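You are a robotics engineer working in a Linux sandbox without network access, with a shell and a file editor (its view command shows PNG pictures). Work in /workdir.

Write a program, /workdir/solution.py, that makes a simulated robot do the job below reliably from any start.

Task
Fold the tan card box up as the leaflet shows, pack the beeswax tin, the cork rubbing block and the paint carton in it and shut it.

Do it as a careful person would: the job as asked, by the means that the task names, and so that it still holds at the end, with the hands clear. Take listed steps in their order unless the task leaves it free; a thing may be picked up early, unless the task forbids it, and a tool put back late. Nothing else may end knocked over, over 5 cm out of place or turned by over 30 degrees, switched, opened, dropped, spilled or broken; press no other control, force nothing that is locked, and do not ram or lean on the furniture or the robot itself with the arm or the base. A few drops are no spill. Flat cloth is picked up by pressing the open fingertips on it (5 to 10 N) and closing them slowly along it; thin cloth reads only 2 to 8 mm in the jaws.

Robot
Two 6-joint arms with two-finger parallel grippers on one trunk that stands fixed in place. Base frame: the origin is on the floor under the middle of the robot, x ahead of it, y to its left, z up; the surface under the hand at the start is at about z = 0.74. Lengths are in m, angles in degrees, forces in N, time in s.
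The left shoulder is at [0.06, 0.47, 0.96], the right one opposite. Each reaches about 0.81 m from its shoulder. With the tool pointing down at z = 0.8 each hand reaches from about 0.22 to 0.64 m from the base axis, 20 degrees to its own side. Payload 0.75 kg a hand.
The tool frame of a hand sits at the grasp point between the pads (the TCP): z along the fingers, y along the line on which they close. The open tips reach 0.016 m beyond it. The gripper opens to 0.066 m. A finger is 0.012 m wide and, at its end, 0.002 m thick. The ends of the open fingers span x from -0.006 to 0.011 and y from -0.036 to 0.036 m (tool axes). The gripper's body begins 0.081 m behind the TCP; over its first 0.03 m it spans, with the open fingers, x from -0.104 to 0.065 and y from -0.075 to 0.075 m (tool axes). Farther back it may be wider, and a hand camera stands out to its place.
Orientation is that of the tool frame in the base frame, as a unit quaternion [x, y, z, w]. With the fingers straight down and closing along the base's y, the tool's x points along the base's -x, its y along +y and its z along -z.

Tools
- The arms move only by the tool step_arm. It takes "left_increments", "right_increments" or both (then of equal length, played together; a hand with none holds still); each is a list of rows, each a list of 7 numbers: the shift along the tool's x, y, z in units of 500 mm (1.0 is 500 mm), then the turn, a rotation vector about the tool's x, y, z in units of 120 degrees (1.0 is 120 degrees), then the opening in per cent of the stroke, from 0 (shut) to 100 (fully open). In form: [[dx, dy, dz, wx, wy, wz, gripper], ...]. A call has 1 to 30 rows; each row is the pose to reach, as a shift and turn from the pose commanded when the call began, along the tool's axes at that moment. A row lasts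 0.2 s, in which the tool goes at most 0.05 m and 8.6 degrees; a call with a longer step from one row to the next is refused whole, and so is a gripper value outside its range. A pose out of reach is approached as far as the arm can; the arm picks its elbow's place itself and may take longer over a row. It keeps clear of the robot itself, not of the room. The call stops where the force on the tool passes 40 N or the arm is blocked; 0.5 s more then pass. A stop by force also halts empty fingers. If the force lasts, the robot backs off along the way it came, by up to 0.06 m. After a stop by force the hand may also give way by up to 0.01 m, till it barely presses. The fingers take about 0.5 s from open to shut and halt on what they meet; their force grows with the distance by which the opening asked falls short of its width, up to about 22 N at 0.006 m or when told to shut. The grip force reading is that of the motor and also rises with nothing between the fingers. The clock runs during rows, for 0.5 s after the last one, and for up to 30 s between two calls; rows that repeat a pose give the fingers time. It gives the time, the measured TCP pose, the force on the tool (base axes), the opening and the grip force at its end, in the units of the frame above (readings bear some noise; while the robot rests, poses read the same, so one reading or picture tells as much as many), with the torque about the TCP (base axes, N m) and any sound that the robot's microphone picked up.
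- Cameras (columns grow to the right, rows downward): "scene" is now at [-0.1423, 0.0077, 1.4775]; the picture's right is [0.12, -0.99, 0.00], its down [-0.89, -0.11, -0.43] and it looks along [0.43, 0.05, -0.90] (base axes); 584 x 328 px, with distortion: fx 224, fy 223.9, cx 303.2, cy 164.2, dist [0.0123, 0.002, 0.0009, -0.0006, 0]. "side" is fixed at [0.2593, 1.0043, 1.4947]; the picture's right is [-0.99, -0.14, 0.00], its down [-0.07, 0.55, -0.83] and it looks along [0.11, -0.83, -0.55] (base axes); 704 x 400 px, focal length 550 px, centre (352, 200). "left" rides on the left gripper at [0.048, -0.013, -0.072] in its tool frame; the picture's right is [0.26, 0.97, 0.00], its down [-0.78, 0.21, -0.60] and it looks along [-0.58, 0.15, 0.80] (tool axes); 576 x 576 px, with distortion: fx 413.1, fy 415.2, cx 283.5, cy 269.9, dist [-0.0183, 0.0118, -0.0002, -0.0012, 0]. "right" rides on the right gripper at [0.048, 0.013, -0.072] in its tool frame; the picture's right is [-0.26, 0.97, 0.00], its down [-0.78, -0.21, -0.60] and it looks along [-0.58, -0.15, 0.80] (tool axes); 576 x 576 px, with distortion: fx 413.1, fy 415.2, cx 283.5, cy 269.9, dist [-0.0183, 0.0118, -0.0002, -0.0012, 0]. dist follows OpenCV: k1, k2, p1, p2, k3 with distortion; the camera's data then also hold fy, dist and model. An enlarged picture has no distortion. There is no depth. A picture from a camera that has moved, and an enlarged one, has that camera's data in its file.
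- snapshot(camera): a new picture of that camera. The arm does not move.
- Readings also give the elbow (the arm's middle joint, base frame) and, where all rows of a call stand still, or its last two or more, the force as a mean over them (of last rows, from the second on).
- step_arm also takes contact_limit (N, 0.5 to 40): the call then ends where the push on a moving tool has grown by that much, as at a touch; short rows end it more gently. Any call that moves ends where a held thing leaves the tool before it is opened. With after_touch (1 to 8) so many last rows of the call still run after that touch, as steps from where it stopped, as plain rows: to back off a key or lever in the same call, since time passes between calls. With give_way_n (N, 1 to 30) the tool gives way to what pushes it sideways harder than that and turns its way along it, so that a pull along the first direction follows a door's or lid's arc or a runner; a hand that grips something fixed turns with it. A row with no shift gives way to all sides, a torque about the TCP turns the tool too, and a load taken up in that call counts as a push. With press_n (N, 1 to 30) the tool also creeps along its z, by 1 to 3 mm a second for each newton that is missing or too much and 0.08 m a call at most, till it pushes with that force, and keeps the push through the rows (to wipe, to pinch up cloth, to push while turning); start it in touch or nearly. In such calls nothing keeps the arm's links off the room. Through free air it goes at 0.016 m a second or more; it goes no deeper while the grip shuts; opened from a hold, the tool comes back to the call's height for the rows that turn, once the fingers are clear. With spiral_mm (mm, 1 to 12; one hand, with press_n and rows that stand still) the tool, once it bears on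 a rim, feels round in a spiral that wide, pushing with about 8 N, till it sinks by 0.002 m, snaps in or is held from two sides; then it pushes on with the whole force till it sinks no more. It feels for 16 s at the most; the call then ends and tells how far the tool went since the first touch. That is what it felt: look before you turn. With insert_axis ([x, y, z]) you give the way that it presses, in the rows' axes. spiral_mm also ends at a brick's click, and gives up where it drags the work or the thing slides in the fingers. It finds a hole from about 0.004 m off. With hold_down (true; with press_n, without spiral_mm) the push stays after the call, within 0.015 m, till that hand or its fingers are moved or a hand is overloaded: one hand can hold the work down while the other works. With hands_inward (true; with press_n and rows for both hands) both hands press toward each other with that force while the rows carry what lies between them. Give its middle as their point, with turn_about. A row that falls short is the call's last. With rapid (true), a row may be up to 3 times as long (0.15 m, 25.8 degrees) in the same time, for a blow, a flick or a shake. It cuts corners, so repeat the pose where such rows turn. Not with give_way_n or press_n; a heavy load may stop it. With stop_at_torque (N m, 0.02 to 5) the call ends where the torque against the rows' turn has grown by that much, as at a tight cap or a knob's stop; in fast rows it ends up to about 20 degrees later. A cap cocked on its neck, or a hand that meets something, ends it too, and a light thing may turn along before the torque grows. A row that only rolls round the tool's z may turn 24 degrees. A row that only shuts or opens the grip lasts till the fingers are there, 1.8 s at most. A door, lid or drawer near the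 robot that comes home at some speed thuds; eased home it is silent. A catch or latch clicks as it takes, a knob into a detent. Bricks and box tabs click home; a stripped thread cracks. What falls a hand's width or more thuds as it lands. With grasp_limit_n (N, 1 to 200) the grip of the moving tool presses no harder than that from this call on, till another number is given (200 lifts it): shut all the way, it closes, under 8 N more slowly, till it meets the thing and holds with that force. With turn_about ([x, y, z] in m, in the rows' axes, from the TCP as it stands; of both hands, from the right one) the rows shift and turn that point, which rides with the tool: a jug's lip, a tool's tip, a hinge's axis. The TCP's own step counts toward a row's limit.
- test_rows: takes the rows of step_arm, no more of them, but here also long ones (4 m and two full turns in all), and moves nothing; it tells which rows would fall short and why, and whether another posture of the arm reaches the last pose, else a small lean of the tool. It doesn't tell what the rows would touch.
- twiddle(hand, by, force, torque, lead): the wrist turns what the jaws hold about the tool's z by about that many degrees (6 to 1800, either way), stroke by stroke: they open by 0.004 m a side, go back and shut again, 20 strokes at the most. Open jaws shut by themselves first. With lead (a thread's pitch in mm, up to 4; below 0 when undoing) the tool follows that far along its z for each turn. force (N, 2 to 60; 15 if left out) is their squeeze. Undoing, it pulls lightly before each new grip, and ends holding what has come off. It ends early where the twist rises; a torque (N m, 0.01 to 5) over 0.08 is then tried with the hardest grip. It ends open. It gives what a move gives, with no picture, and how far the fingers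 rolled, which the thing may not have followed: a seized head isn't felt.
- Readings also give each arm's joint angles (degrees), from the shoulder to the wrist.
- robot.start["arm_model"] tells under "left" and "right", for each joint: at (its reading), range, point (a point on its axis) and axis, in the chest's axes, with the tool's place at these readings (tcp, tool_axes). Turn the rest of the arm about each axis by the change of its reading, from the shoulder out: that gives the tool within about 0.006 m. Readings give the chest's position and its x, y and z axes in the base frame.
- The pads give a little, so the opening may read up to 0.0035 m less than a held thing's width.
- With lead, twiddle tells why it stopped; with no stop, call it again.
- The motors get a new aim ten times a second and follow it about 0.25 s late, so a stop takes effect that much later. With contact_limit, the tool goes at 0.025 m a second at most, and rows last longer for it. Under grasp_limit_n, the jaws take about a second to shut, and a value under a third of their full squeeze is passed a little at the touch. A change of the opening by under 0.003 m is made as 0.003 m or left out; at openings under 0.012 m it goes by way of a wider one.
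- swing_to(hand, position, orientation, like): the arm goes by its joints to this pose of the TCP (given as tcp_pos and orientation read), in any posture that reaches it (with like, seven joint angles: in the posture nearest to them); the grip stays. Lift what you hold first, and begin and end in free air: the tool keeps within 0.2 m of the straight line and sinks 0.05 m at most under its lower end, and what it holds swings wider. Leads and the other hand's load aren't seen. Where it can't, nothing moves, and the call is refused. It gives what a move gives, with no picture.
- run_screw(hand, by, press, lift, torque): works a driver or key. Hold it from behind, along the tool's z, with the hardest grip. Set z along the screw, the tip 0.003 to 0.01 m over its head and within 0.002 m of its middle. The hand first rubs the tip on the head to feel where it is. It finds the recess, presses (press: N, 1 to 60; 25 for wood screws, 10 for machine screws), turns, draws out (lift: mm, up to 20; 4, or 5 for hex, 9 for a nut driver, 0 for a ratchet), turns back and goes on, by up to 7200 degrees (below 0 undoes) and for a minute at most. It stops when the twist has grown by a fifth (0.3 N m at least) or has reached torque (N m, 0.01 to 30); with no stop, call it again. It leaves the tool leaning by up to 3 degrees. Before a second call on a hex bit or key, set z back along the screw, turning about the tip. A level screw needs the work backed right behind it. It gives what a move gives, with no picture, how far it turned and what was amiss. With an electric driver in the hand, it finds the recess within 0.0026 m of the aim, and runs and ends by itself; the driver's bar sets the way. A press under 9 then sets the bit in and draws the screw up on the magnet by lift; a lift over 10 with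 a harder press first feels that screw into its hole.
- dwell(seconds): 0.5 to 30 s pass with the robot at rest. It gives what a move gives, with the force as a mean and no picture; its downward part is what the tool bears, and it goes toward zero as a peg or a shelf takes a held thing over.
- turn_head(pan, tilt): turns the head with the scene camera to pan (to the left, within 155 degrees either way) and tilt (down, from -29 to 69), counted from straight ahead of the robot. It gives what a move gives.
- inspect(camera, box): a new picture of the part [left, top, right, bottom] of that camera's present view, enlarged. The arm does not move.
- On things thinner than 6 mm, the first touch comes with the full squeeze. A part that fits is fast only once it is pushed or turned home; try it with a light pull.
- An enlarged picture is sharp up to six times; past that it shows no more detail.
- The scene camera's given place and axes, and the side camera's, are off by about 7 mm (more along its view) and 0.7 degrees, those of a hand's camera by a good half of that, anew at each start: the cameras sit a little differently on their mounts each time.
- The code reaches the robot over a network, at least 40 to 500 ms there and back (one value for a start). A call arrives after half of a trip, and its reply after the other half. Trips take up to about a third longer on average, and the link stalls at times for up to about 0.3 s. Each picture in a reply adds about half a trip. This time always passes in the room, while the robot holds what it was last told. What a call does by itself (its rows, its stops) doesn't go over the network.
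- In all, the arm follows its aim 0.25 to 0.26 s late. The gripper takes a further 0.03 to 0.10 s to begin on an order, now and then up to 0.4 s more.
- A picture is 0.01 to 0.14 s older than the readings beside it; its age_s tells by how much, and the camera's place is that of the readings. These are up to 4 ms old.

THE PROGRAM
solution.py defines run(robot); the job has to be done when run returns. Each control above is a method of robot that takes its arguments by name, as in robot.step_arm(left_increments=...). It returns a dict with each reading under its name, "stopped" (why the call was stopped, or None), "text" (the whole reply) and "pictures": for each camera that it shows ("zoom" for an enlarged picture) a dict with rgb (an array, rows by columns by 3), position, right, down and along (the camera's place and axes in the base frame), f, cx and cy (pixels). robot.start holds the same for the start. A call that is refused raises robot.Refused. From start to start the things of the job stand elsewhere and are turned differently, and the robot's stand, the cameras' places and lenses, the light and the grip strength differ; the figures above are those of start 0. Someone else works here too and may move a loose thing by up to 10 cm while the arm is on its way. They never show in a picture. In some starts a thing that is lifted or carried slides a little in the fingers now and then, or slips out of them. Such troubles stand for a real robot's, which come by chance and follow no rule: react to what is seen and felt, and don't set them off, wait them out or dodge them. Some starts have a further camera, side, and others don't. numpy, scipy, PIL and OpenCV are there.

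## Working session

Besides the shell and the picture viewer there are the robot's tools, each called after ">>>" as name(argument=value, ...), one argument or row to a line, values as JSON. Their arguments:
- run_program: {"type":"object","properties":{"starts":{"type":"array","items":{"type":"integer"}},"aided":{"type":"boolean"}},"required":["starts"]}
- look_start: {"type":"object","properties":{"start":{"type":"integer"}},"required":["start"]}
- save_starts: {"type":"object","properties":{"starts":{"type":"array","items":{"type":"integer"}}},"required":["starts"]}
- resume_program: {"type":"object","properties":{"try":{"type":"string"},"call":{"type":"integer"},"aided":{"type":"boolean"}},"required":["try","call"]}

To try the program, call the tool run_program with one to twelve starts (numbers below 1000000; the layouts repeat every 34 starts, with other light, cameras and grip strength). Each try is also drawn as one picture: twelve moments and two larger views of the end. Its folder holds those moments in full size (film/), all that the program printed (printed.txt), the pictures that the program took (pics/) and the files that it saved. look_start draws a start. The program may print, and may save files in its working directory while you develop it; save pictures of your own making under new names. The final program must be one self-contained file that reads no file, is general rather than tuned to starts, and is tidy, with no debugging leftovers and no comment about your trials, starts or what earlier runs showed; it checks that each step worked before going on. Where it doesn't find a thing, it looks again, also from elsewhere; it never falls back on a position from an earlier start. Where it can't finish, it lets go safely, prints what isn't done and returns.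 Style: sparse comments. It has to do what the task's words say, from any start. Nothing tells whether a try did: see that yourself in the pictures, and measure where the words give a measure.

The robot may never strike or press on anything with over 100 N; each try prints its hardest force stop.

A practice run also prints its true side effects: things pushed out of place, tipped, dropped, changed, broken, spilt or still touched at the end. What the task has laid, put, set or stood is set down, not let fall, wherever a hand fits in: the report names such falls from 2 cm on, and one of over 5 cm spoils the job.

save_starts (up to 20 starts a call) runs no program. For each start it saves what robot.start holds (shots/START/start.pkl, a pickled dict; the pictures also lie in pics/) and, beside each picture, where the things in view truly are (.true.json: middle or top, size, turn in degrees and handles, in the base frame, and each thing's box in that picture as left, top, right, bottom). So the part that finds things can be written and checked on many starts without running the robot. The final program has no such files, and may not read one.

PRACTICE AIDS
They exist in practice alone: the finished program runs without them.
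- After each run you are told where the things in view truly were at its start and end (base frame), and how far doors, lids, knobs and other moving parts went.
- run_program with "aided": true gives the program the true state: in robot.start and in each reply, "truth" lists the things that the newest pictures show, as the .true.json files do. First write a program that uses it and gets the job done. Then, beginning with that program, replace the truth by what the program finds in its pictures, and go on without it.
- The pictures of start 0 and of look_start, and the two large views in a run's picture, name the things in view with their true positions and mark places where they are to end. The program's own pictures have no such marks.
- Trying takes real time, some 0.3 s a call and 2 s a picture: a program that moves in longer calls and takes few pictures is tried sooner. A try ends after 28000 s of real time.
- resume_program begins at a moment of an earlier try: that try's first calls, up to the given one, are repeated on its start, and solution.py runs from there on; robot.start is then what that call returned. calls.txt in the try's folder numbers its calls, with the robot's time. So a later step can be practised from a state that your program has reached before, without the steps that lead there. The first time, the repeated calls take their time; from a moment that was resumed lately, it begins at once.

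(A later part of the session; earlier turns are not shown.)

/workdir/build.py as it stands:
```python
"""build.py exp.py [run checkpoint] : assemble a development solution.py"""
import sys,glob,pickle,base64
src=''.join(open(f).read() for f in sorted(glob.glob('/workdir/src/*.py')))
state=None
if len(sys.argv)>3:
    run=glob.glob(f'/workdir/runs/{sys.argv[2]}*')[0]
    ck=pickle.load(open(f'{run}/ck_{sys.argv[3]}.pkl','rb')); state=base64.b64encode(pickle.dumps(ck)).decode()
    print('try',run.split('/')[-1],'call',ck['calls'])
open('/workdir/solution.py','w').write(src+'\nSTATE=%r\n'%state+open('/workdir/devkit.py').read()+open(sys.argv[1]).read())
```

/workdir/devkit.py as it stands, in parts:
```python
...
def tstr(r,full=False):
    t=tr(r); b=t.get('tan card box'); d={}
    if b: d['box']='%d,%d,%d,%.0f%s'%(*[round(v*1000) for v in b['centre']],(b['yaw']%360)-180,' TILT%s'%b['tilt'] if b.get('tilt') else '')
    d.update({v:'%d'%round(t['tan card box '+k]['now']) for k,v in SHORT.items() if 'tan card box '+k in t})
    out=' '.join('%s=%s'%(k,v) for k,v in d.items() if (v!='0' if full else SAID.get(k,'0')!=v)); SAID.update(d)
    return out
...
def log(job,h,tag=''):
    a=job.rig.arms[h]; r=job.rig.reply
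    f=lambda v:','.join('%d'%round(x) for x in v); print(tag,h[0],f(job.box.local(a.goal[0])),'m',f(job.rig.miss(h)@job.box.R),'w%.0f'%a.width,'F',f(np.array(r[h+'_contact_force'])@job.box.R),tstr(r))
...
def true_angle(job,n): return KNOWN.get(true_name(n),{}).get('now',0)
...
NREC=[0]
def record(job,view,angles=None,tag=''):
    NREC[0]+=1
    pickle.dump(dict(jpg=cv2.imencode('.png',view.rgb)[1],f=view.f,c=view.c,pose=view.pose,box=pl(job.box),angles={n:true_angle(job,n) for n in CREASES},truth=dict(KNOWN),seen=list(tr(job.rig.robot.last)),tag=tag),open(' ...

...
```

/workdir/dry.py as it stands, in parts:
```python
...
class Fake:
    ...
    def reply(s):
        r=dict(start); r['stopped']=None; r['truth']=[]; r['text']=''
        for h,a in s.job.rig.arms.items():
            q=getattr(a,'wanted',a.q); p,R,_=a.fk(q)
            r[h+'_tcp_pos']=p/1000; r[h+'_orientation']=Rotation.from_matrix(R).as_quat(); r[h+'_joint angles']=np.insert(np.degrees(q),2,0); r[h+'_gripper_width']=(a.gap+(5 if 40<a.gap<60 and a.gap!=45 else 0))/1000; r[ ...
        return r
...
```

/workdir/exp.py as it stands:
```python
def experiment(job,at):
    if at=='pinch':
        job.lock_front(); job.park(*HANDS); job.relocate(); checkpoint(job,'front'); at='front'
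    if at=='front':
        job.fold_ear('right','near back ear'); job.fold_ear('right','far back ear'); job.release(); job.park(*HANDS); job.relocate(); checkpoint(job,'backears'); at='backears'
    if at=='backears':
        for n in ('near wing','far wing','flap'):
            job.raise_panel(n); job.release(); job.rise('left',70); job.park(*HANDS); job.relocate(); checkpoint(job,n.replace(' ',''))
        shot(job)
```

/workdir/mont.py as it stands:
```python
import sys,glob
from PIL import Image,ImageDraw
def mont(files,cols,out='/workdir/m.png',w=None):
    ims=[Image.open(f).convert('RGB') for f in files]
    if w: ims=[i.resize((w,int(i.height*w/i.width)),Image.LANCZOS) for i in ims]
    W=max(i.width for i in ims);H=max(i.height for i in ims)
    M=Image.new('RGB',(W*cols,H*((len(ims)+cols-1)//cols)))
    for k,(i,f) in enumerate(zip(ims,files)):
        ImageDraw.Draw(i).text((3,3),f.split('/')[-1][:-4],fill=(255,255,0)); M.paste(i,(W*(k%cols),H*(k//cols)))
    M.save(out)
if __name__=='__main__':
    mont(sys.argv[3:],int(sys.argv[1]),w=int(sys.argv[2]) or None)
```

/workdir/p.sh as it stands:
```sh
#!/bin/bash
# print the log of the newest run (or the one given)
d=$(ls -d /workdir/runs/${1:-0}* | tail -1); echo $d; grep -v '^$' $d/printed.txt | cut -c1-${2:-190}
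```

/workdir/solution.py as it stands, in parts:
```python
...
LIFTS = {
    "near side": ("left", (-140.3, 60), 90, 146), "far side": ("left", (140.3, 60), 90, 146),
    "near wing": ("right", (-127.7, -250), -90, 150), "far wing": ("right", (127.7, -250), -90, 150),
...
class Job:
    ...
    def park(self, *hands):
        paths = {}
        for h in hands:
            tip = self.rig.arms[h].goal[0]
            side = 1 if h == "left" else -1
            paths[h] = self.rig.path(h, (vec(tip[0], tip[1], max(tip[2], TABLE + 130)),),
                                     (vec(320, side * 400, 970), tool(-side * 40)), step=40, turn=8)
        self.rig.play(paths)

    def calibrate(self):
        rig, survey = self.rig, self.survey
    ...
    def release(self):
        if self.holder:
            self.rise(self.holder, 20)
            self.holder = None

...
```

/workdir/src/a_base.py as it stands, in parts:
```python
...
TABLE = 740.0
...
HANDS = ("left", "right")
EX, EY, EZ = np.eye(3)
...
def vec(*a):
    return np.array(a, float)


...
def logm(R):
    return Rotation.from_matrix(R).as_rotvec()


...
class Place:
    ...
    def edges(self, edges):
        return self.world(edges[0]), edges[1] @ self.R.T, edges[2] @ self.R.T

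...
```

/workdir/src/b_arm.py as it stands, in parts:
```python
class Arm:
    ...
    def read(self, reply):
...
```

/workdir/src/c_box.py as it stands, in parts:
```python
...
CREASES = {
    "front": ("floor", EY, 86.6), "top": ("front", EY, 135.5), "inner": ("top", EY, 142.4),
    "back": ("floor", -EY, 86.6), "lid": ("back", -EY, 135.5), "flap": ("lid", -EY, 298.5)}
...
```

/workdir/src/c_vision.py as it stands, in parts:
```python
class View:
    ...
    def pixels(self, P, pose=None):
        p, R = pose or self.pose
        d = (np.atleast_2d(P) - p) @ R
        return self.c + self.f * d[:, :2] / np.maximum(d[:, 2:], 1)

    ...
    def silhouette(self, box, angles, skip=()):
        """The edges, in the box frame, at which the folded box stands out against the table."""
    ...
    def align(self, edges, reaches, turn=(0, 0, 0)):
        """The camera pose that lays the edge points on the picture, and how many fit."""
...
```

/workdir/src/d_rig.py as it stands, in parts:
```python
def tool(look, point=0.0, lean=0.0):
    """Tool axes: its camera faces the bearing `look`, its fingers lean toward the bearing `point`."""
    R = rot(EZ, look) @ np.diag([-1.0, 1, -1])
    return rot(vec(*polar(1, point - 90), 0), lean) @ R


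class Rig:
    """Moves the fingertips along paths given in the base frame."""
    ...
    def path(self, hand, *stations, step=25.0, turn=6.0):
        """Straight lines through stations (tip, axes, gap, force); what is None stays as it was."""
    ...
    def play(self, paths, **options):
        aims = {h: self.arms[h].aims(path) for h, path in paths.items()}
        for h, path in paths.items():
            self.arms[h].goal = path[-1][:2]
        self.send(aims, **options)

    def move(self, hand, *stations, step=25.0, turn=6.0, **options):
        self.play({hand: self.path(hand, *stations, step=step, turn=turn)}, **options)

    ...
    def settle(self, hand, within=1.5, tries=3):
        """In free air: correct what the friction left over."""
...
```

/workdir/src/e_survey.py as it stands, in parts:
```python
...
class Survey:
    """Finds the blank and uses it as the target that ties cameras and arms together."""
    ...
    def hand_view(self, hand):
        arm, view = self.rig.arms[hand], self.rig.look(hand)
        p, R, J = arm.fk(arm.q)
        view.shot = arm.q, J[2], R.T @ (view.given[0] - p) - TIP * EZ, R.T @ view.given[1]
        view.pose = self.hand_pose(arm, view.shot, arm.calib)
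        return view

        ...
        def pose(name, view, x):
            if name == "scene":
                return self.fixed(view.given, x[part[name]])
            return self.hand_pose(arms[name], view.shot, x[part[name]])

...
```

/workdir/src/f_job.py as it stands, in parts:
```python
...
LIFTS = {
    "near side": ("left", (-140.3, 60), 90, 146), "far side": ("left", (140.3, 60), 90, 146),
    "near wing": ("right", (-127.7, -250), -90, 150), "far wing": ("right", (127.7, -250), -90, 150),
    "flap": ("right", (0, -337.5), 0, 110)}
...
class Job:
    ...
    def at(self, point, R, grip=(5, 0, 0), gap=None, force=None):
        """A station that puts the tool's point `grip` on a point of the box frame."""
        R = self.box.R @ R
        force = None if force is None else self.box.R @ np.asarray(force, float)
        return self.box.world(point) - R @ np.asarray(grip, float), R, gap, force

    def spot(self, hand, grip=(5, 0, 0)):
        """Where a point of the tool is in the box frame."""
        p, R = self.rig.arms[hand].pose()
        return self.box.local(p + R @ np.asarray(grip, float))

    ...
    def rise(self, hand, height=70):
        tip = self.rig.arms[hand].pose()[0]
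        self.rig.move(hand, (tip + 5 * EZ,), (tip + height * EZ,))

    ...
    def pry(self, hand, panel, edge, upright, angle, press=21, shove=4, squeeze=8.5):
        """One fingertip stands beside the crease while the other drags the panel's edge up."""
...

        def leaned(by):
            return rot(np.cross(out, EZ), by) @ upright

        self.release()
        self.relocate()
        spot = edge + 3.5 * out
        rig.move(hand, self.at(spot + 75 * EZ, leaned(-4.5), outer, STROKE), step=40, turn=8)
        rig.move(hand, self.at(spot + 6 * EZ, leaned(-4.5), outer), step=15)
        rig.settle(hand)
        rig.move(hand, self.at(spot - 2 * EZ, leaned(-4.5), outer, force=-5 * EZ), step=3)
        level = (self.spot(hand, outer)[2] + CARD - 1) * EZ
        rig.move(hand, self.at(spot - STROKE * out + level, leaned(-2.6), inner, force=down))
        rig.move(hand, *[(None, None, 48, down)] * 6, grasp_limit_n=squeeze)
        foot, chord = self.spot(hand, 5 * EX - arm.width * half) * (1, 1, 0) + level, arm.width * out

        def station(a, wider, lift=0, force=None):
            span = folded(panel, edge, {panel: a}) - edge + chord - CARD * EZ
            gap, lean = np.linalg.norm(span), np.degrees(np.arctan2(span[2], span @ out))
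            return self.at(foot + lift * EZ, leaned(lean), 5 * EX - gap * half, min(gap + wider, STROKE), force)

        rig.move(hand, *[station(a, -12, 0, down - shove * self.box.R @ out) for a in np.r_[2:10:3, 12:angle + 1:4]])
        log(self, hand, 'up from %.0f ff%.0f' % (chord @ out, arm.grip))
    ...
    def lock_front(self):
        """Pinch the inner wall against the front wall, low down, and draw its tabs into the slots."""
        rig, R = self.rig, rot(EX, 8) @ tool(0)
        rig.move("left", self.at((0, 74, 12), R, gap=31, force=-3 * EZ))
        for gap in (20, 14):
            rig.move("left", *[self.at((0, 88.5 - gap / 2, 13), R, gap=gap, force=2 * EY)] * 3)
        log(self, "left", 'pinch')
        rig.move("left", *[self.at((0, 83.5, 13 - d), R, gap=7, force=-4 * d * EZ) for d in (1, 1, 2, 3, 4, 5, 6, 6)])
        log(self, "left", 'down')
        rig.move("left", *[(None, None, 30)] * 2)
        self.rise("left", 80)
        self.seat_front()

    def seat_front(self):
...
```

>>> resume_program(
  try="044_start7",
  call=210,
  aided=true,
)

```text
start 7: the program ran to its end; ended at 383 s after 6 calls; force stops 1, the hardest at 40 N; side effects: kit is still touched; picture: runs/049_start7/film.png
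truly, at the start (base frame, m): tan card box middle [0.382, -0.002, 0.741], turned -179.0 degrees; beeswax tin middle [0.594, -0.267, 0.75], turned 9.0 degrees; tan card box inside top [0.382, -0.004, 0.743], turned -179.0 degrees; cork rubbing block middle [0.614, -0.112, 0.75], turned 108.0 degrees; paint carton middle [0.589, 0.057, 0.75], turned -151.0 degrees; tan card box front wall middle [0.38, 0.109, 0.741], turned to -0.0 degrees (shut 90.0, open 0.0); tan card box wall top middle [0.38, 0.137, 0.741], turned to -0.0 degrees (shut 90.0, open 0.0); tan card box right front ear middle [0.264, 0.108, 0.741], turned to -0.0 degrees (shut 90.0, open 0.0); tan card box right side middle [0.266, -0.005, 0.741], turned to 0.0 degrees (shut 90.0, open 0.0); tan card box inner wall middle [0.379, 0.164, 0.741], turned to -0.0 degrees (shut 90.0, open 0.0); tan card box left front ear middle [0.496, 0.112, 0.741], turned to -0.0 degrees (shut 90.0, open 0.0); tan card box left side middle [0.499, 0.0, 0.741], turned to 0.0 degrees (shut 90.0, open 0.0); tan card box back wall middle [0.385, -0.114, 0.741], turned to -0.0 degrees (shut 90.0, open 0.0); tan card box right lid wing middle [0.281, -0.225, 0.741], turned to 0.0 degrees (shut 90.0, open 0.0); tan card box right back ear middle [0.269, -0.115, 0.741], turned to 0.0 degrees (shut 90.0, open 0.0); tan card box lid middle [0.387, -0.22, 0.741], turned to 0.0 degrees (shut 90.0, open 0.0)
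truly, at the end (base frame, m): tan card box middle [0.374, 0.047, 0.741], turned -180.0 degrees; beeswax tin middle [0.594, -0.267, 0.75], turned 9.0 degrees; tan card box inside top [0.374, 0.045, 0.743], turned -180.0 degrees; cork rubbing block middle [0.614, -0.112, 0.75], turned 108.0 degrees; paint carton middle [0.589, 0.057, 0.75], turned -151.0 degrees; tan card box front wall middle [0.373, 0.133, 0.766], turned to 89.5 degrees (shut 90.0, open 0.0); tan card box inner wall middle [0.373, 0.126, 0.768], turned to 100.7 degrees (shut 90.0, open 0.0); tan card box wall top middle [0.373, 0.13, 0.791], turned to 78.2 degrees (shut 90.0, open 0.0); tan card box back wall middle [0.375, -0.065, 0.742], turned to 0.1 degrees (shut 90.0, open 0.0); tan card box right side middle [0.282, 0.046, 0.766], turned to 88.8 degrees (shut 90.0, open 0.0); tan card box left side middle [0.466, 0.047, 0.766], turned to 88.8 degrees (shut 90.0, open 0.0); tan card box left back ear middle [0.471, -0.063, 0.766], turned to -9.7 degrees (shut 90.0, open 0.0); tan card box right back ear middle [0.277, -0.064, 0.766], turned to -12.3 degrees (shut 90.0, open 0.0); tan card box lid middle [0.376, -0.171, 0.742], turned to -0.1 degrees (shut 90.0, open 0.0); tan card box right lid wing middle [0.27, -0.175, 0.742], turned to 0.2 degrees (shut 90.0, open 0.0); tan card box left lid wing middle [0.482, -0.173, 0.742], turned to 0.0 degrees (shut 90.0, open 0.0)
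truly, parts that move: tan card box front wall turns from 90 (shut) to 0 (open) degrees: -0 at the start, -0 to 90.5 on the way, 89.5 at the end; tan card box wall top turns from 90 (shut) to 0 (open) degrees: -0 at the start, -0 to 98 on the way, 78.2 at the end; tan card box right front ear turns from 90 (shut) to 0 (open) degrees: -0 at the start, -0 to -0 on the way, -0 at the end; tan card box right side turns from 90 (shut) to 0 (open) degrees: 0 at the start, 0 to 90.3 on the way, 88.8 at the end; tan card box inner wall turns from 90 (shut) to 0 (open) degrees: -0 at the start, -0 to 103 on the way, 100.7 at the end; tan card box left front ear turns from 90 (shut) to 0 (open) degrees: -0 at the start, -0 to -0 on the way, -0 at the end; tan card box left side turns from 90 (shut) to 0 (open) degrees: 0 at the start, 0 to 90.5 on the way, 88.8 at the end; tan card box back wall turns from 90 (shut) to 0 (open) degrees: -0 at the start, -0 to 0.1 on the way, 0.1 at the end
   (slipped off)
pinch l 5,82,13 m 3,0,2 w15 F 9,-11,0 box=374,47,741,1 LS=88 RS=88 LBE=-10 RBE=-12 FW=90 WT=70 IW=103
down l 5,84,7 m 4,0,5 w9 F 2,1,24 box=374,46,741,0 LS=89 RS=89 WT=77
FAILED stopped in row 2 (left hand): the force on the tool passed its limit at 40 N (the readings ['experiment:978', 'lock_front:872', 'move:443'] box=374,47,741,0 WT=78 IW=101
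```

```bash
cd /workdir && ./p.sh 0 300
```

```text
/workdir/runs/049_start7
   (slipped off)
pinch l 5,82,13 m 3,0,2 w15 F 9,-11,0 box=374,47,741,1 LS=88 RS=88 LBE=-10 RBE=-12 FW=90 WT=70 IW=103
down l 5,84,7 m 4,0,5 w9 F 2,1,24 box=374,46,741,0 LS=89 RS=89 WT=77
FAILED stopped in row 2 (left hand): the force on the tool passed its limit at 40 N (the readings ['experiment:978', 'lock_front:872', 'move:443'] box=374,47,741,0 WT=78 IW=101
```

```bash
cd /workdir && python3 - <<'E'
p='src/f_job.py'; s=open(p).read()
old=s[s.index("        rig.move(\"left\", *[self.at((0, 83.5, 13 - d)"):s.index("        self.rise(\"left\", 80)\n        self.seat_front()")]
new='''        rig.move("left", *[self.at((0, 83.5, 13), R, gap=0)] * 3)
        log(self, "left", 'shut g%.0f' % rig.arms["left"].grip)
        rig.move("left", *[self.at((0, 83.5, 13 - d), R, force=-3 * d * EZ) for d in (1, 2, 3, 4, 5, 6, 6)], grasp_limit_n=11)
        log(self, "left", 'down g%.0f' % rig.arms["left"].grip)
        tip = rig.arms["left"].pose()[0]
        rig.move("left", (tip,), (tip,), (tip, None, 30), (tip,), grasp_limit_n=200)
        log(self, "left", 'open')
'''
s=s.replace(old,new)
open(p,'w').write(s)
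E
python3 build.py exp.py 044 pinch && python3 dry.py 7
```

```text
try 044_start7 call 210
dry ok, 29 lines
```

>>> resume_program(
  try="044_start7",
  call=210,
  aided=true,
)

```text
start 7: the program ran to its end; ended at 534 s after 85 calls; force stops 0; side effects: none; picture: runs/050_start7/film.png
truly, at the start (base frame, m): tan card box middle [0.382, -0.002, 0.741], turned -179.0 degrees; beeswax tin middle [0.594, -0.267, 0.75], turned 9.0 degrees; tan card box inside top [0.382, -0.004, 0.743], turned -179.0 degrees; cork rubbing block middle [0.614, -0.112, 0.75], turned 108.0 degrees; paint carton middle [0.589, 0.057, 0.75], turned -151.0 degrees; tan card box front wall middle [0.38, 0.109, 0.741], turned to -0.0 degrees (shut 90.0, open 0.0); tan card box wall top middle [0.38, 0.137, 0.741], turned to -0.0 degrees (shut 90.0, open 0.0); tan card box right front ear middle [0.264, 0.108, 0.741], turned to -0.0 degrees (shut 90.0, open 0.0); tan card box right side middle [0.266, -0.005, 0.741], turned to 0.0 degrees (shut 90.0, open 0.0); tan card box inner wall middle [0.379, 0.164, 0.741], turned to -0.0 degrees (shut 90.0, open 0.0); tan card box left front ear middle [0.496, 0.112, 0.741], turned to -0.0 degrees (shut 90.0, open 0.0); tan card box left side middle [0.499, 0.0, 0.741], turned to 0.0 degrees (shut 90.0, open 0.0); tan card box back wall middle [0.385, -0.114, 0.741], turned to -0.0 degrees (shut 90.0, open 0.0); tan card box right lid wing middle [0.281, -0.225, 0.741], turned to 0.0 degrees (shut 90.0, open 0.0); tan card box right back ear middle [0.269, -0.115, 0.741], turned to 0.0 degrees (shut 90.0, open 0.0); tan card box lid middle [0.387, -0.22, 0.741], turned to 0.0 degrees (shut 90.0, open 0.0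)
truly, at the end (base frame, m): tan card box middle [0.391, 0.056, 0.742], turned -176.0 degrees; beeswax tin middle [0.594, -0.267, 0.75], turned 9.0 degrees; tan card box inside top [0.391, 0.054, 0.743], turned -176.0 degrees; cork rubbing block middle [0.614, -0.112, 0.75], turned 108.0 degrees; paint carton middle [0.589, 0.057, 0.75], turned -151.0 degrees; tan card box right lid wing middle [0.301, -0.171, 0.742], turned to 0.3 degrees (shut 90.0, open 0.0); tan card box lid middle [0.406, -0.161, 0.741], turned to 0.2 degrees (shut 90.0, open 0.0); tan card box lid flap middle [0.413, -0.262, 0.742], turned to 0.2 degrees (shut 90.0, open 0.0); tan card box right back ear middle [0.333, -0.034, 0.767], turned to 84.9 degrees (shut 90.0, open 0.0); tan card box back wall middle [0.399, -0.055, 0.742], turned to -0.2 degrees (shut 90.0, open 0.0); tan card box left lid wing middle [0.512, -0.156, 0.742], turned to 0.2 degrees (shut 90.0, open 0.0); tan card box left back ear middle [0.461, -0.022, 0.767], turned to 90.0 degrees (shut 90.0, open 0.0); tan card box right side middle [0.299, 0.05, 0.766], turned to 88.9 degrees (shut 90.0, open 0.0); tan card box wall top middle [0.385, 0.14, 0.791], turned to 83.5 degrees (shut 90.0, open 0.0); tan card box left side middle [0.483, 0.063, 0.766], turned to 88.9 degrees (shut 90.0, open 0.0); tapered walnut key middle [0.582, 0.395, 0.757], turned -90.0 degrees
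truly, parts that move: tan card box front wall turns from 90 (shut) to 0 (open) degrees: -0 at the start, -0 to 90.5 on the way, 89.4 at the end; tan card box wall top turns from 90 (shut) to 0 (open) degrees: -0 at the start, -0 to 98 on the way, 83.5 at the end; tan card box right front ear turns from 90 (shut) to 0 (open) degrees: -0 at the start, -0 to -0 on the way, -0 at the end; tan card box right side turns from 90 (shut) to 0 (open) degrees: 0 at the start, 0 to 90.3 on the way, 88.9 at the end; tan card box inner wall turns from 90 (shut) to 0 (open) degrees: -0 at the start, -0 to 102.5 on the way, 95.6 at the end; tan card box left front ear turns from 90 (shut) to 0 (open) degrees: -0 at the start, -0 to -0 on the way, -0 at the end; tan card box left side turns from 90 (shut) to 0 (open) degrees: 0 at the start, 0 to 90.5 on the way, 88.9 at the end; tan card box back wall turns from 90 (shut) to 0 (open) degrees: -0 at the start, -0.2 to 0.3 on the way, -0.2 at the end
74,47,742,1 WT=78 IW=102
    heard: click, click
down g12 l 5,84,7 m 3,1,0 w10 F 3,-1,15 box=374,47,741,1 WT=80 IW=101
open l 8,84,7 m 0,1,-1 w30 F -6,8,1 IW=100
pressed l 0,83,52 m 1,-1,2 w50 F 5,-2,24 box=374,46,742,1 WT=83 IW=96
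    box=373,47,742,1 FW=89 WT=84
== checkpoint front 231 t404 box=373,47,742,1 FW=89 WT=84 IW=96
    box=373,47,741,1
held r -62,-57,13 m 3,2,-1 w11 F -3,-6,2 RBE=143
back r -30,-109,66 m 1,-1,1 w40 F 0,-2,-7 box=374,47,741,1 RBE=85
held r 62,-57,13 m 1,1,-1 w13 F -4,-5,2 LBE=152
back r 30,-109,66 m 3,0,1 w40 F 0,-2,-5 LBE=90
    box=374,47,742,1
== checkpoint backears 258 t467 box=374,47,742,1 FW=89 WT=84 IW=96
up from 49 ff0 r -99,-255,16 m 0,-1,-5 w33 F -12,-4,14 box=375,48,742,1
    box=380,50,742,2
up from 48 ff0 r -99,-255,16 m 0,-1,-5 w34 F -12,-3,15 box=382,51,742,2
    box=386,53,742,3
up from 50 ff0 r -99,-255,16 m 0,0,-5 w35 F -13,-2,17 box=387,54,742,3
    box=391,56,742,4
FAILED the near wing doesn't lift ['experiment:987', 'raise_panel:778']
```

```bash
cd /workdir && ./p.sh 0 300
```

```text
/workdir/runs/050_start7
   (slipped off)
pinch l 5,82,13 m 4,3,0 w14 F 5,-9,-5 box=374,46,741,0 LS=89 RS=89 LBE=-10 RBE=-12 FW=90 WT=79 IW=100
shut g33 l 5,84,13 m 3,1,1 w9 F 11,-13,-1 box=374,47,742,1 WT=78 IW=102
    heard: click, click
down g12 l 5,84,7 m 3,1,0 w10 F 3,-1,15 box=374,47,741,1 WT=80 IW=101
open l 8,84,7 m 0,1,-1 w30 F -6,8,1 IW=100
pressed l 0,83,52 m 1,-1,2 w50 F 5,-2,24 box=374,46,742,1 WT=83 IW=96
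    box=373,47,742,1 FW=89 WT=84
== checkpoint front 231 t404 box=373,47,742,1 FW=89 WT=84 IW=96
    box=373,47,741,1
held r -62,-57,13 m 3,2,-1 w11 F -3,-6,2 RBE=143
back r -30,-109,66 m 1,-1,1 w40 F 0,-2,-7 box=374,47,741,1 RBE=85
held r 62,-57,13 m 1,1,-1 w13 F -4,-5,2 LBE=152
back r 30,-109,66 m 3,0,1 w40 F 0,-2,-5 LBE=90
    box=374,47,742,1
== checkpoint backears 258 t467 box=374,47,742,1 FW=89 WT=84 IW=96
up from 49 ff0 r -99,-255,16 m 0,-1,-5 w33 F -12,-4,14 box=375,48,742,1
    box=380,50,742,2
up from 48 ff0 r -99,-255,16 m 0,-1,-5 w34 F -12,-3,15 box=382,51,742,2
    box=386,53,742,3
up from 50 ff0 r -99,-255,16 m 0,0,-5 w35 F -13,-2,17 box=387,54,742,3
    box=391,56,742,4
FAILED the near wing doesn't lift ['experiment:987', 'raise_panel:778'] 
```

```bash
cd /workdir && cat >> devkit.py <<'E'

def tips(job,h,tag,out):
    a=job.rig.arms[h]; R=a.pose()[1]; s=np.sign(R[:,1]@job.box.R@out)
    o,i=[job.spot(h,(5,k*s*a.width/2,0)) for k in(1,-1)]
    print('  ',tag,'w%.1f g%.0f in %.1f,%.1f out %.1f,%.1f'%(a.width,a.grip,i@out,i[2],o@out,o[2]),'F',np.round(job.rig.reply[h+'_contact_force']),tstr(job.rig.reply))
def handcheck(job,h,tag=''):
    v=job.survey.hand_view(h); angles={n:true_angle(job,n) for n in CREASES}
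    e=job.box.edges(v.silhouette(job.box,angles)); pose,n=v.align(e,(30,20,12,8,5,3))
    tip,R=job.rig.arms[h].pose(); loc=v.pose[1].T@(tip-v.pose[0]); t2=pose[0]+pose[1]@loc
    print('   hand',tag,n,'tip shift',(t2-tip)@job.box.R,'turn',np.degrees(logm(pose[1]@v.pose[1].T))@job.box.R)
    im=v.rgb.copy()
    for P,c in((v.pose,(255,0,0)),(pose,(0,255,0))):
        for u in v.pixels(e[0],P):
            if np.abs(u).max()<2000: cv2.circle(im,tuple(int(x) for x in u),1,c,-1)
    NREC[0]+=1; cv2.imwrite('hand%02d.png'%NREC[0],im[...,::-1]); v.pose0=v.pose; record(job,v,tag='hand '+tag)
E
python3 - <<'E'
p='/workdir/src/f_job.py'; s=open(p).read()
s=s.replace('''        rig.move(hand, self.at(spot + 6 * EZ, leaned(-4.5), outer), step=15)
        rig.settle(hand)
''','''        handcheck(self, hand, 'high')
        rig.move(hand, self.at(spot + 6 * EZ, leaned(-4.5), outer), step=15)
        rig.settle(hand)
        handcheck(self, hand, 'low')
''')
s=s.replace('''        level = (self.spot''','''        tips(self, hand, 'land', out)
        level = (self.spot''')
s=s.replace('''        rig.move(hand, *[(None, None, 48, down)] * 6, grasp_limit_n=squeeze)
''','''        tips(self, hand, 'press', out)
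        rig.move(hand, *[(None, None, 48, down)] * 6, grasp_limit_n=squeeze)
        tips(self, hand, 'shut', out)
''')
open(p,'w').write(s)
E
cat > exp.py <<'E'
def experiment(job,at):
    for n in ('near wing','far wing','flap'):
        h,edge,look,_=LIFTS[n]; job.pry(h,n,edge,tool(look),12)
E
python3 build.py exp.py 050 backears && python3 dry.py 7
```

```text
try 050_start7 call 258
dry ok, 18 lines
```

>>> resume_program(
  try="050_start7",
  call=258,
  aided=true,
)

```text
start 7: the program ran to its end; ended at 525 s after 43 calls; force stops 0; side effects: none; picture: runs/051_start7/film.png
truly, at the start (base frame, m): tan card box middle [0.382, -0.002, 0.741], turned -179.0 degrees; beeswax tin middle [0.594, -0.267, 0.75], turned 9.0 degrees; tan card box inside top [0.382, -0.004, 0.743], turned -179.0 degrees; cork rubbing block middle [0.614, -0.112, 0.75], turned 108.0 degrees; paint carton middle [0.589, 0.057, 0.75], turned -151.0 degrees; tan card box front wall middle [0.38, 0.109, 0.741], turned to -0.0 degrees (shut 90.0, open 0.0); tan card box wall top middle [0.38, 0.137, 0.741], turned to -0.0 degrees (shut 90.0, open 0.0); tan card box right front ear middle [0.264, 0.108, 0.741], turned to -0.0 degrees (shut 90.0, open 0.0); tan card box right side middle [0.266, -0.005, 0.741], turned to 0.0 degrees (shut 90.0, open 0.0); tan card box inner wall middle [0.379, 0.164, 0.741], turned to -0.0 degrees (shut 90.0, open 0.0); tan card box left front ear middle [0.496, 0.112, 0.741], turned to -0.0 degrees (shut 90.0, open 0.0); tan card box left side middle [0.499, 0.0, 0.741], turned to 0.0 degrees (shut 90.0, open 0.0); tan card box back wall middle [0.385, -0.114, 0.741], turned to -0.0 degrees (shut 90.0, open 0.0);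 tan card box right lid wing middle [0.281, -0.225, 0.741], turned to 0.0 degrees (shut 90.0, open 0.0); tan card box right back ear middle [0.269, -0.115, 0.741], turned to 0.0 degrees (shut 90.0, open 0.0); tan card box lid middle [0.387, -0.22, 0.741], turned to 0.0 degrees (shut 90.0, open 0.0)
truly, at the end (base frame, m): tan card box middle [0.377, 0.054, 0.742], turned -178.0 degrees; beeswax tin middle [0.594, -0.267, 0.75], turned 9.0 degrees; tan card box inside top [0.377, 0.052, 0.743], turned -178.0 degrees; cork rubbing block middle [0.614, -0.112, 0.75], turned 108.0 degrees; paint carton middle [0.589, 0.057, 0.75], turned -151.0 degrees; tan card box lid flap middle [0.386, -0.265, 0.742], turned to 0.2 degrees (shut 90.0, open 0.0); tan card box lid middle [0.383, -0.163, 0.741], turned to 0.0 degrees (shut 90.0, open 0.0); tan card box left lid wing middle [0.489, -0.163, 0.742], turned to 0.2 degrees (shut 90.0, open 0.0); tan card box right lid wing middle [0.278, -0.169, 0.742], turned to 0.6 degrees (shut 90.0, open 0.0); tan card box back wall middle [0.38, -0.057, 0.742], turned to -0.1 degrees (shut 90.0, open 0.0); tan card box left back ear middle [0.444, -0.027, 0.767], turned to 89.9 degrees (shut 90.0, open 0.0); tan card box right back ear middle [0.315, -0.033, 0.767], turned to 84.8 degrees (shut 90.0, open 0.0); tan card box wall top middle [0.375, 0.138, 0.791], turned to 83.5 degrees (shut 90.0, open 0.0); tan card box left side middle [0.469, 0.057, 0.766], turned to 88.9 degrees (shut 90.0, open 0.0); tan card box right side middle [0.285, 0.052, 0.766], turned to 88.9 degrees (shut 90.0, open 0.0); tapered walnut key middle [0.582, 0.395, 0.757], turned -90.0 degrees
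truly, parts that move: tan card box front wall turns from 90 (shut) to 0 (open) degrees: -0 at the start, -0 to 90.5 on the way, 89.4 at the end; tan card box wall top turns from 90 (shut) to 0 (open) degrees: -0 at the start, -0 to 98 on the way, 83.5 at the end; tan card box right front ear turns from 90 (shut) to 0 (open) degrees: -0 at the start, -0 to -0 on the way, -0 at the end; tan card box right side turns from 90 (shut) to 0 (open) degrees: 0 at the start, 0 to 90.3 on the way, 88.9 at the end; tan card box inner wall turns from 90 (shut) to 0 (open) degrees: -0 at the start, -0 to 102.5 on the way, 95.6 at the end; tan card box left front ear turns from 90 (shut) to 0 (open) degrees: -0 at the start, -0 to -0 on the way, -0 at the end; tan card box left side turns from 90 (shut) to 0 (open) degrees: 0 at the start, 0 to 90.5 on the way, 88.9 at the end; tan card box back wall turns from 90 (shut) to 0 (open) degrees: -0 at the start, -0.2 to 0.3 on the way, -0.1 at the end
65.6,5.1 out 130.9,1.7 F [-3. -3. 17.] 
   shut w49.4 g3 in 78.7,3.1 out 128.1,1.3 F [-4.  2. 26.] box=375,49,742,1
up from 49 ff9 r -103,-255,7 m -2,-1,-3 w42 F -10,-3,14 RW=6
    box=378,50,742,2 RW=1
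   hand high 80 tip shift [3.1 3.6 1.7] turn [-0.2 -0.2  0.2]
   hand low 72 tip shift [4.2 3.6 1.2] turn [-0.6 -0.2  0.1]
   land w65.0 g0 in 66.2,3.4 out 131.0,-1.6 F [-2. -2. 10.] 
   press w65.0 g0 in 66.1,1.2 out 131.0,-1.8 F [10.  4. 17.] 
   shut w57.8 g9 in 66.8,1.0 out 124.6,-1.8 F [-3. -3. 21.] 
up from 58 ff7 r 95,-254,3 m -1,0,1 w57 F 15,5,19 LW=11
    box=377,50,742,2 LW=0
   hand high 63 tip shift [3.8 3.1 3.9] turn [ 0.1  0.7 -0.2]
   hand low 62 tip shift [3.2 2.9 3.6] turn [-0.   0.3 -0.1]
   land w65.4 g1 in 274.9,4.1 out 340.1,-1.5 F [ 1. -1. 15.] 
   press w65.0 g0 in 275.2,1.8 out 340.1,-1.7 F [-4. -3. 19.] 
   shut w60.6 g5 in 279.2,1.1 out 339.8,-1.6 F [ 0. -3. 21.] box=378,49,742,2
up from 61 ff8 r 4,-309,3 m 0,0,1 w60 F -5,-9,17 FL=11
    box=377,54,742,2 FL=0
```

```bash
cd /workdir && ./p.sh 0 300; d=$(ls -d runs/0* | tail -1); python3 mont.py 3 400 $d/hand*.png
```

```text
/workdir/runs/051_start7
    box=374,47,742,1 FW=89 WT=84 IW=96
   hand high 61 tip shift [4.7 0.5 3. ] turn [ 0.6 -0.4 -0.1]
   hand low 45 tip shift [5.2 1.5 0.9] turn [-0.4 -0.3  0.1]
   land w65.9 g0 in 64.8,7.2 out 130.5,1.9 F [-5. -6. 22.] box=373,48,742,1 LS=89 RS=89 LBE=90 RBE=85
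   press w65.4 g0 in 65.6,5.1 out 130.9,1.7 F [-3. -3. 17.] 
   shut w49.4 g3 in 78.7,3.1 out 128.1,1.3 F [-4.  2. 26.] box=375,49,742,1
up from 49 ff9 r -103,-255,7 m -2,-1,-3 w42 F -10,-3,14 RW=6
    box=378,50,742,2 RW=1
   hand high 80 tip shift [3.1 3.6 1.7] turn [-0.2 -0.2  0.2]
   hand low 72 tip shift [4.2 3.6 1.2] turn [-0.6 -0.2  0.1]
   land w65.0 g0 in 66.2,3.4 out 131.0,-1.6 F [-2. -2. 10.] 
   press w65.0 g0 in 66.1,1.2 out 131.0,-1.8 F [10.  4. 17.] 
   shut w57.8 g9 in 66.8,1.0 out 124.6,-1.8 F [-3. -3. 21.] 
up from 58 ff7 r 95,-254,3 m -1,0,1 w57 F 15,5,19 LW=11
    box=377,50,742,2 LW=0
   hand high 63 tip shift [3.8 3.1 3.9] turn [ 0.1  0.7 -0.2]
   hand low 62 tip shift [3.2 2.9 3.6] turn [-0.   0.3 -0.1]
   land w65.4 g1 in 274.9,4.1 out 340.1,-1.5 F [ 1. -1. 15.] 
   press w65.0 g0 in 275.2,1.8 out 340.1,-1.7 F [-4. -3. 19.] 
   shut w60.6 g5 in 279.2,1.1 out 339.8,-1.6 F [ 0. -3. 21.] box=378,49,742,2
up from 61 ff8 r 4,-309,3 m 0,0,1 w60 F -5,-9,17 FL=11
    box=377,54,742,2 FL=0
```

View /workdir/m.png

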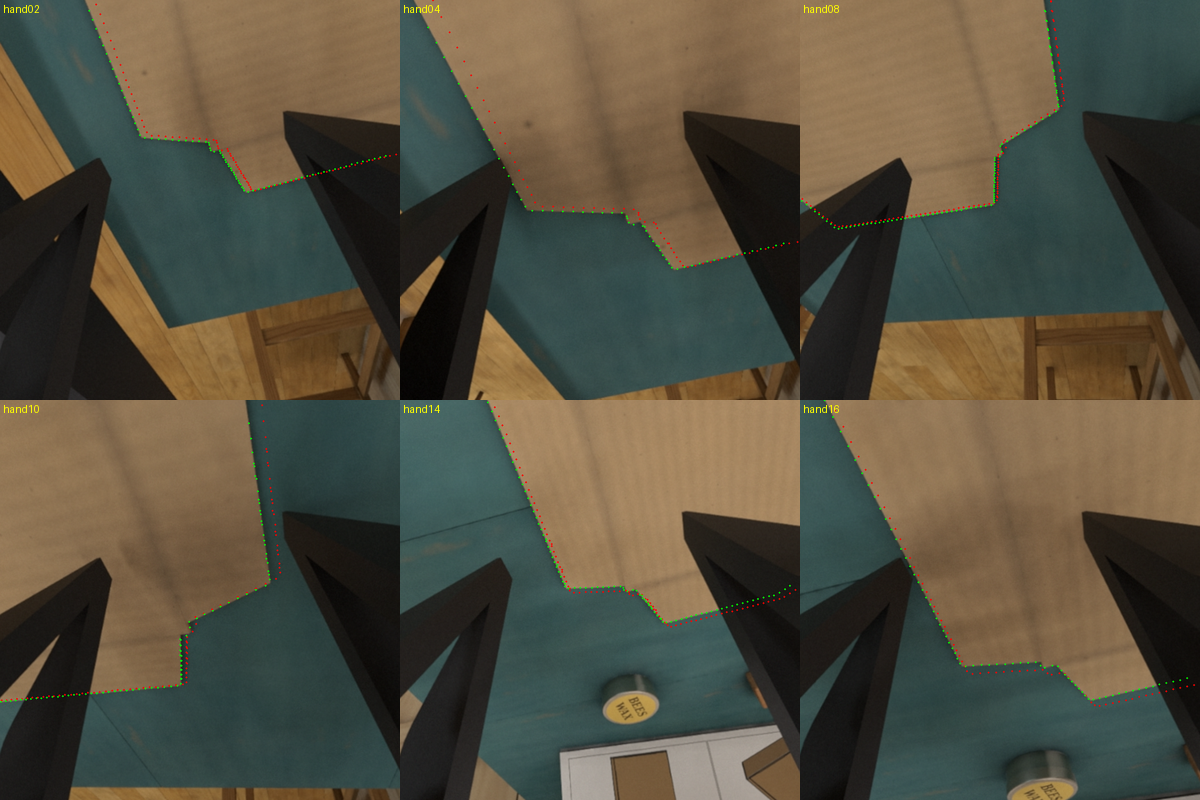

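```bash
cd /workdir && cp src/f_job.py /tmp/f_job_old.py && cat > src/f_job.py <<'E'

# For the panels that are raised off the table: the hand, the point of the edge that it takes,
# the bearing of its camera, and how far the panel is bent so that it springs back to its place.
LIFTS = {
    "near side": ("left", (-140.3, 60), 90, 146), "far side": ("left", (140.3, 60), 90, 146),
    "near wing": ("right", (-127.7, -250), -90, 150), "far wing": ("right", (127.7, -250), -90, 150),
    "flap": ("right", (0, -337.5), 0, 110)}


def other(hand):
    return HANDS[hand == "left"]


def station(point, R, grip=(5, 0, 0), gap=None, force=None):
    """The pose that puts the tool's point `grip` on `point`."""
    return np.asarray(point, float) - R @ np.asarray(grip, float), R, gap, force


class Job:
    def __init__(self, robot):
        self.rig = Rig(robot)
        self.survey = Survey(self.rig)
        self.box = None
        self.holder = None

    def park(self, *hands):
        paths = {}
        if self.holder in hands:
            self.release()
        for h in hands:
            tip = self.rig.arms[h].goal[0]
            side = 1 if h == "left" else -1
            paths[h] = self.rig.path(h, (vec(tip[0], tip[1], max(tip[2], TABLE + 130)),),
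                                     (vec(320, side * 400, 970), tool(-side * 40)), step=40, turn=8)
        self.rig.play(paths)

'''+'''E
python3 - <<'E'
old=open('/tmp/f_job_old.py').read()
s=open('/workdir/src/f_job.py').read()
s=s[:s.index("'''+'''")] if "'''+'''" in s else s
s=s[:s.index("        self.rig.play(paths)\n")]+"        self.rig.play(paths)\n\n"
open('/workdir/src/f_job.py','w').write(s)
E
head -45 src/f_job.py | tail -12; grep -c . src/f_job.py
```

```text
            side = 1 if h == "left" else -1
            paths[h] = self.rig.path(h, (vec(tip[0], tip[1], max(tip[2], TABLE + 130)),),
                                     (vec(320, side * 400, 970), tool(-side * 40)), step=40, turn=8)
        self.rig.play(paths)

'''+'''E
python3 - <<'E'
old=open('/tmp/f_job_old.py').read()
s=open('/workdir/src/f_job.py').read()
s=s[:s.index("'''+'''")] if "'''+'''" in s else s
s=s[:s.index("        self.rig.play(paths)\n")]+"        self.rig.play(paths)\n\n"
open('/workdir/src/f_job.py','w').write(s)
34
```

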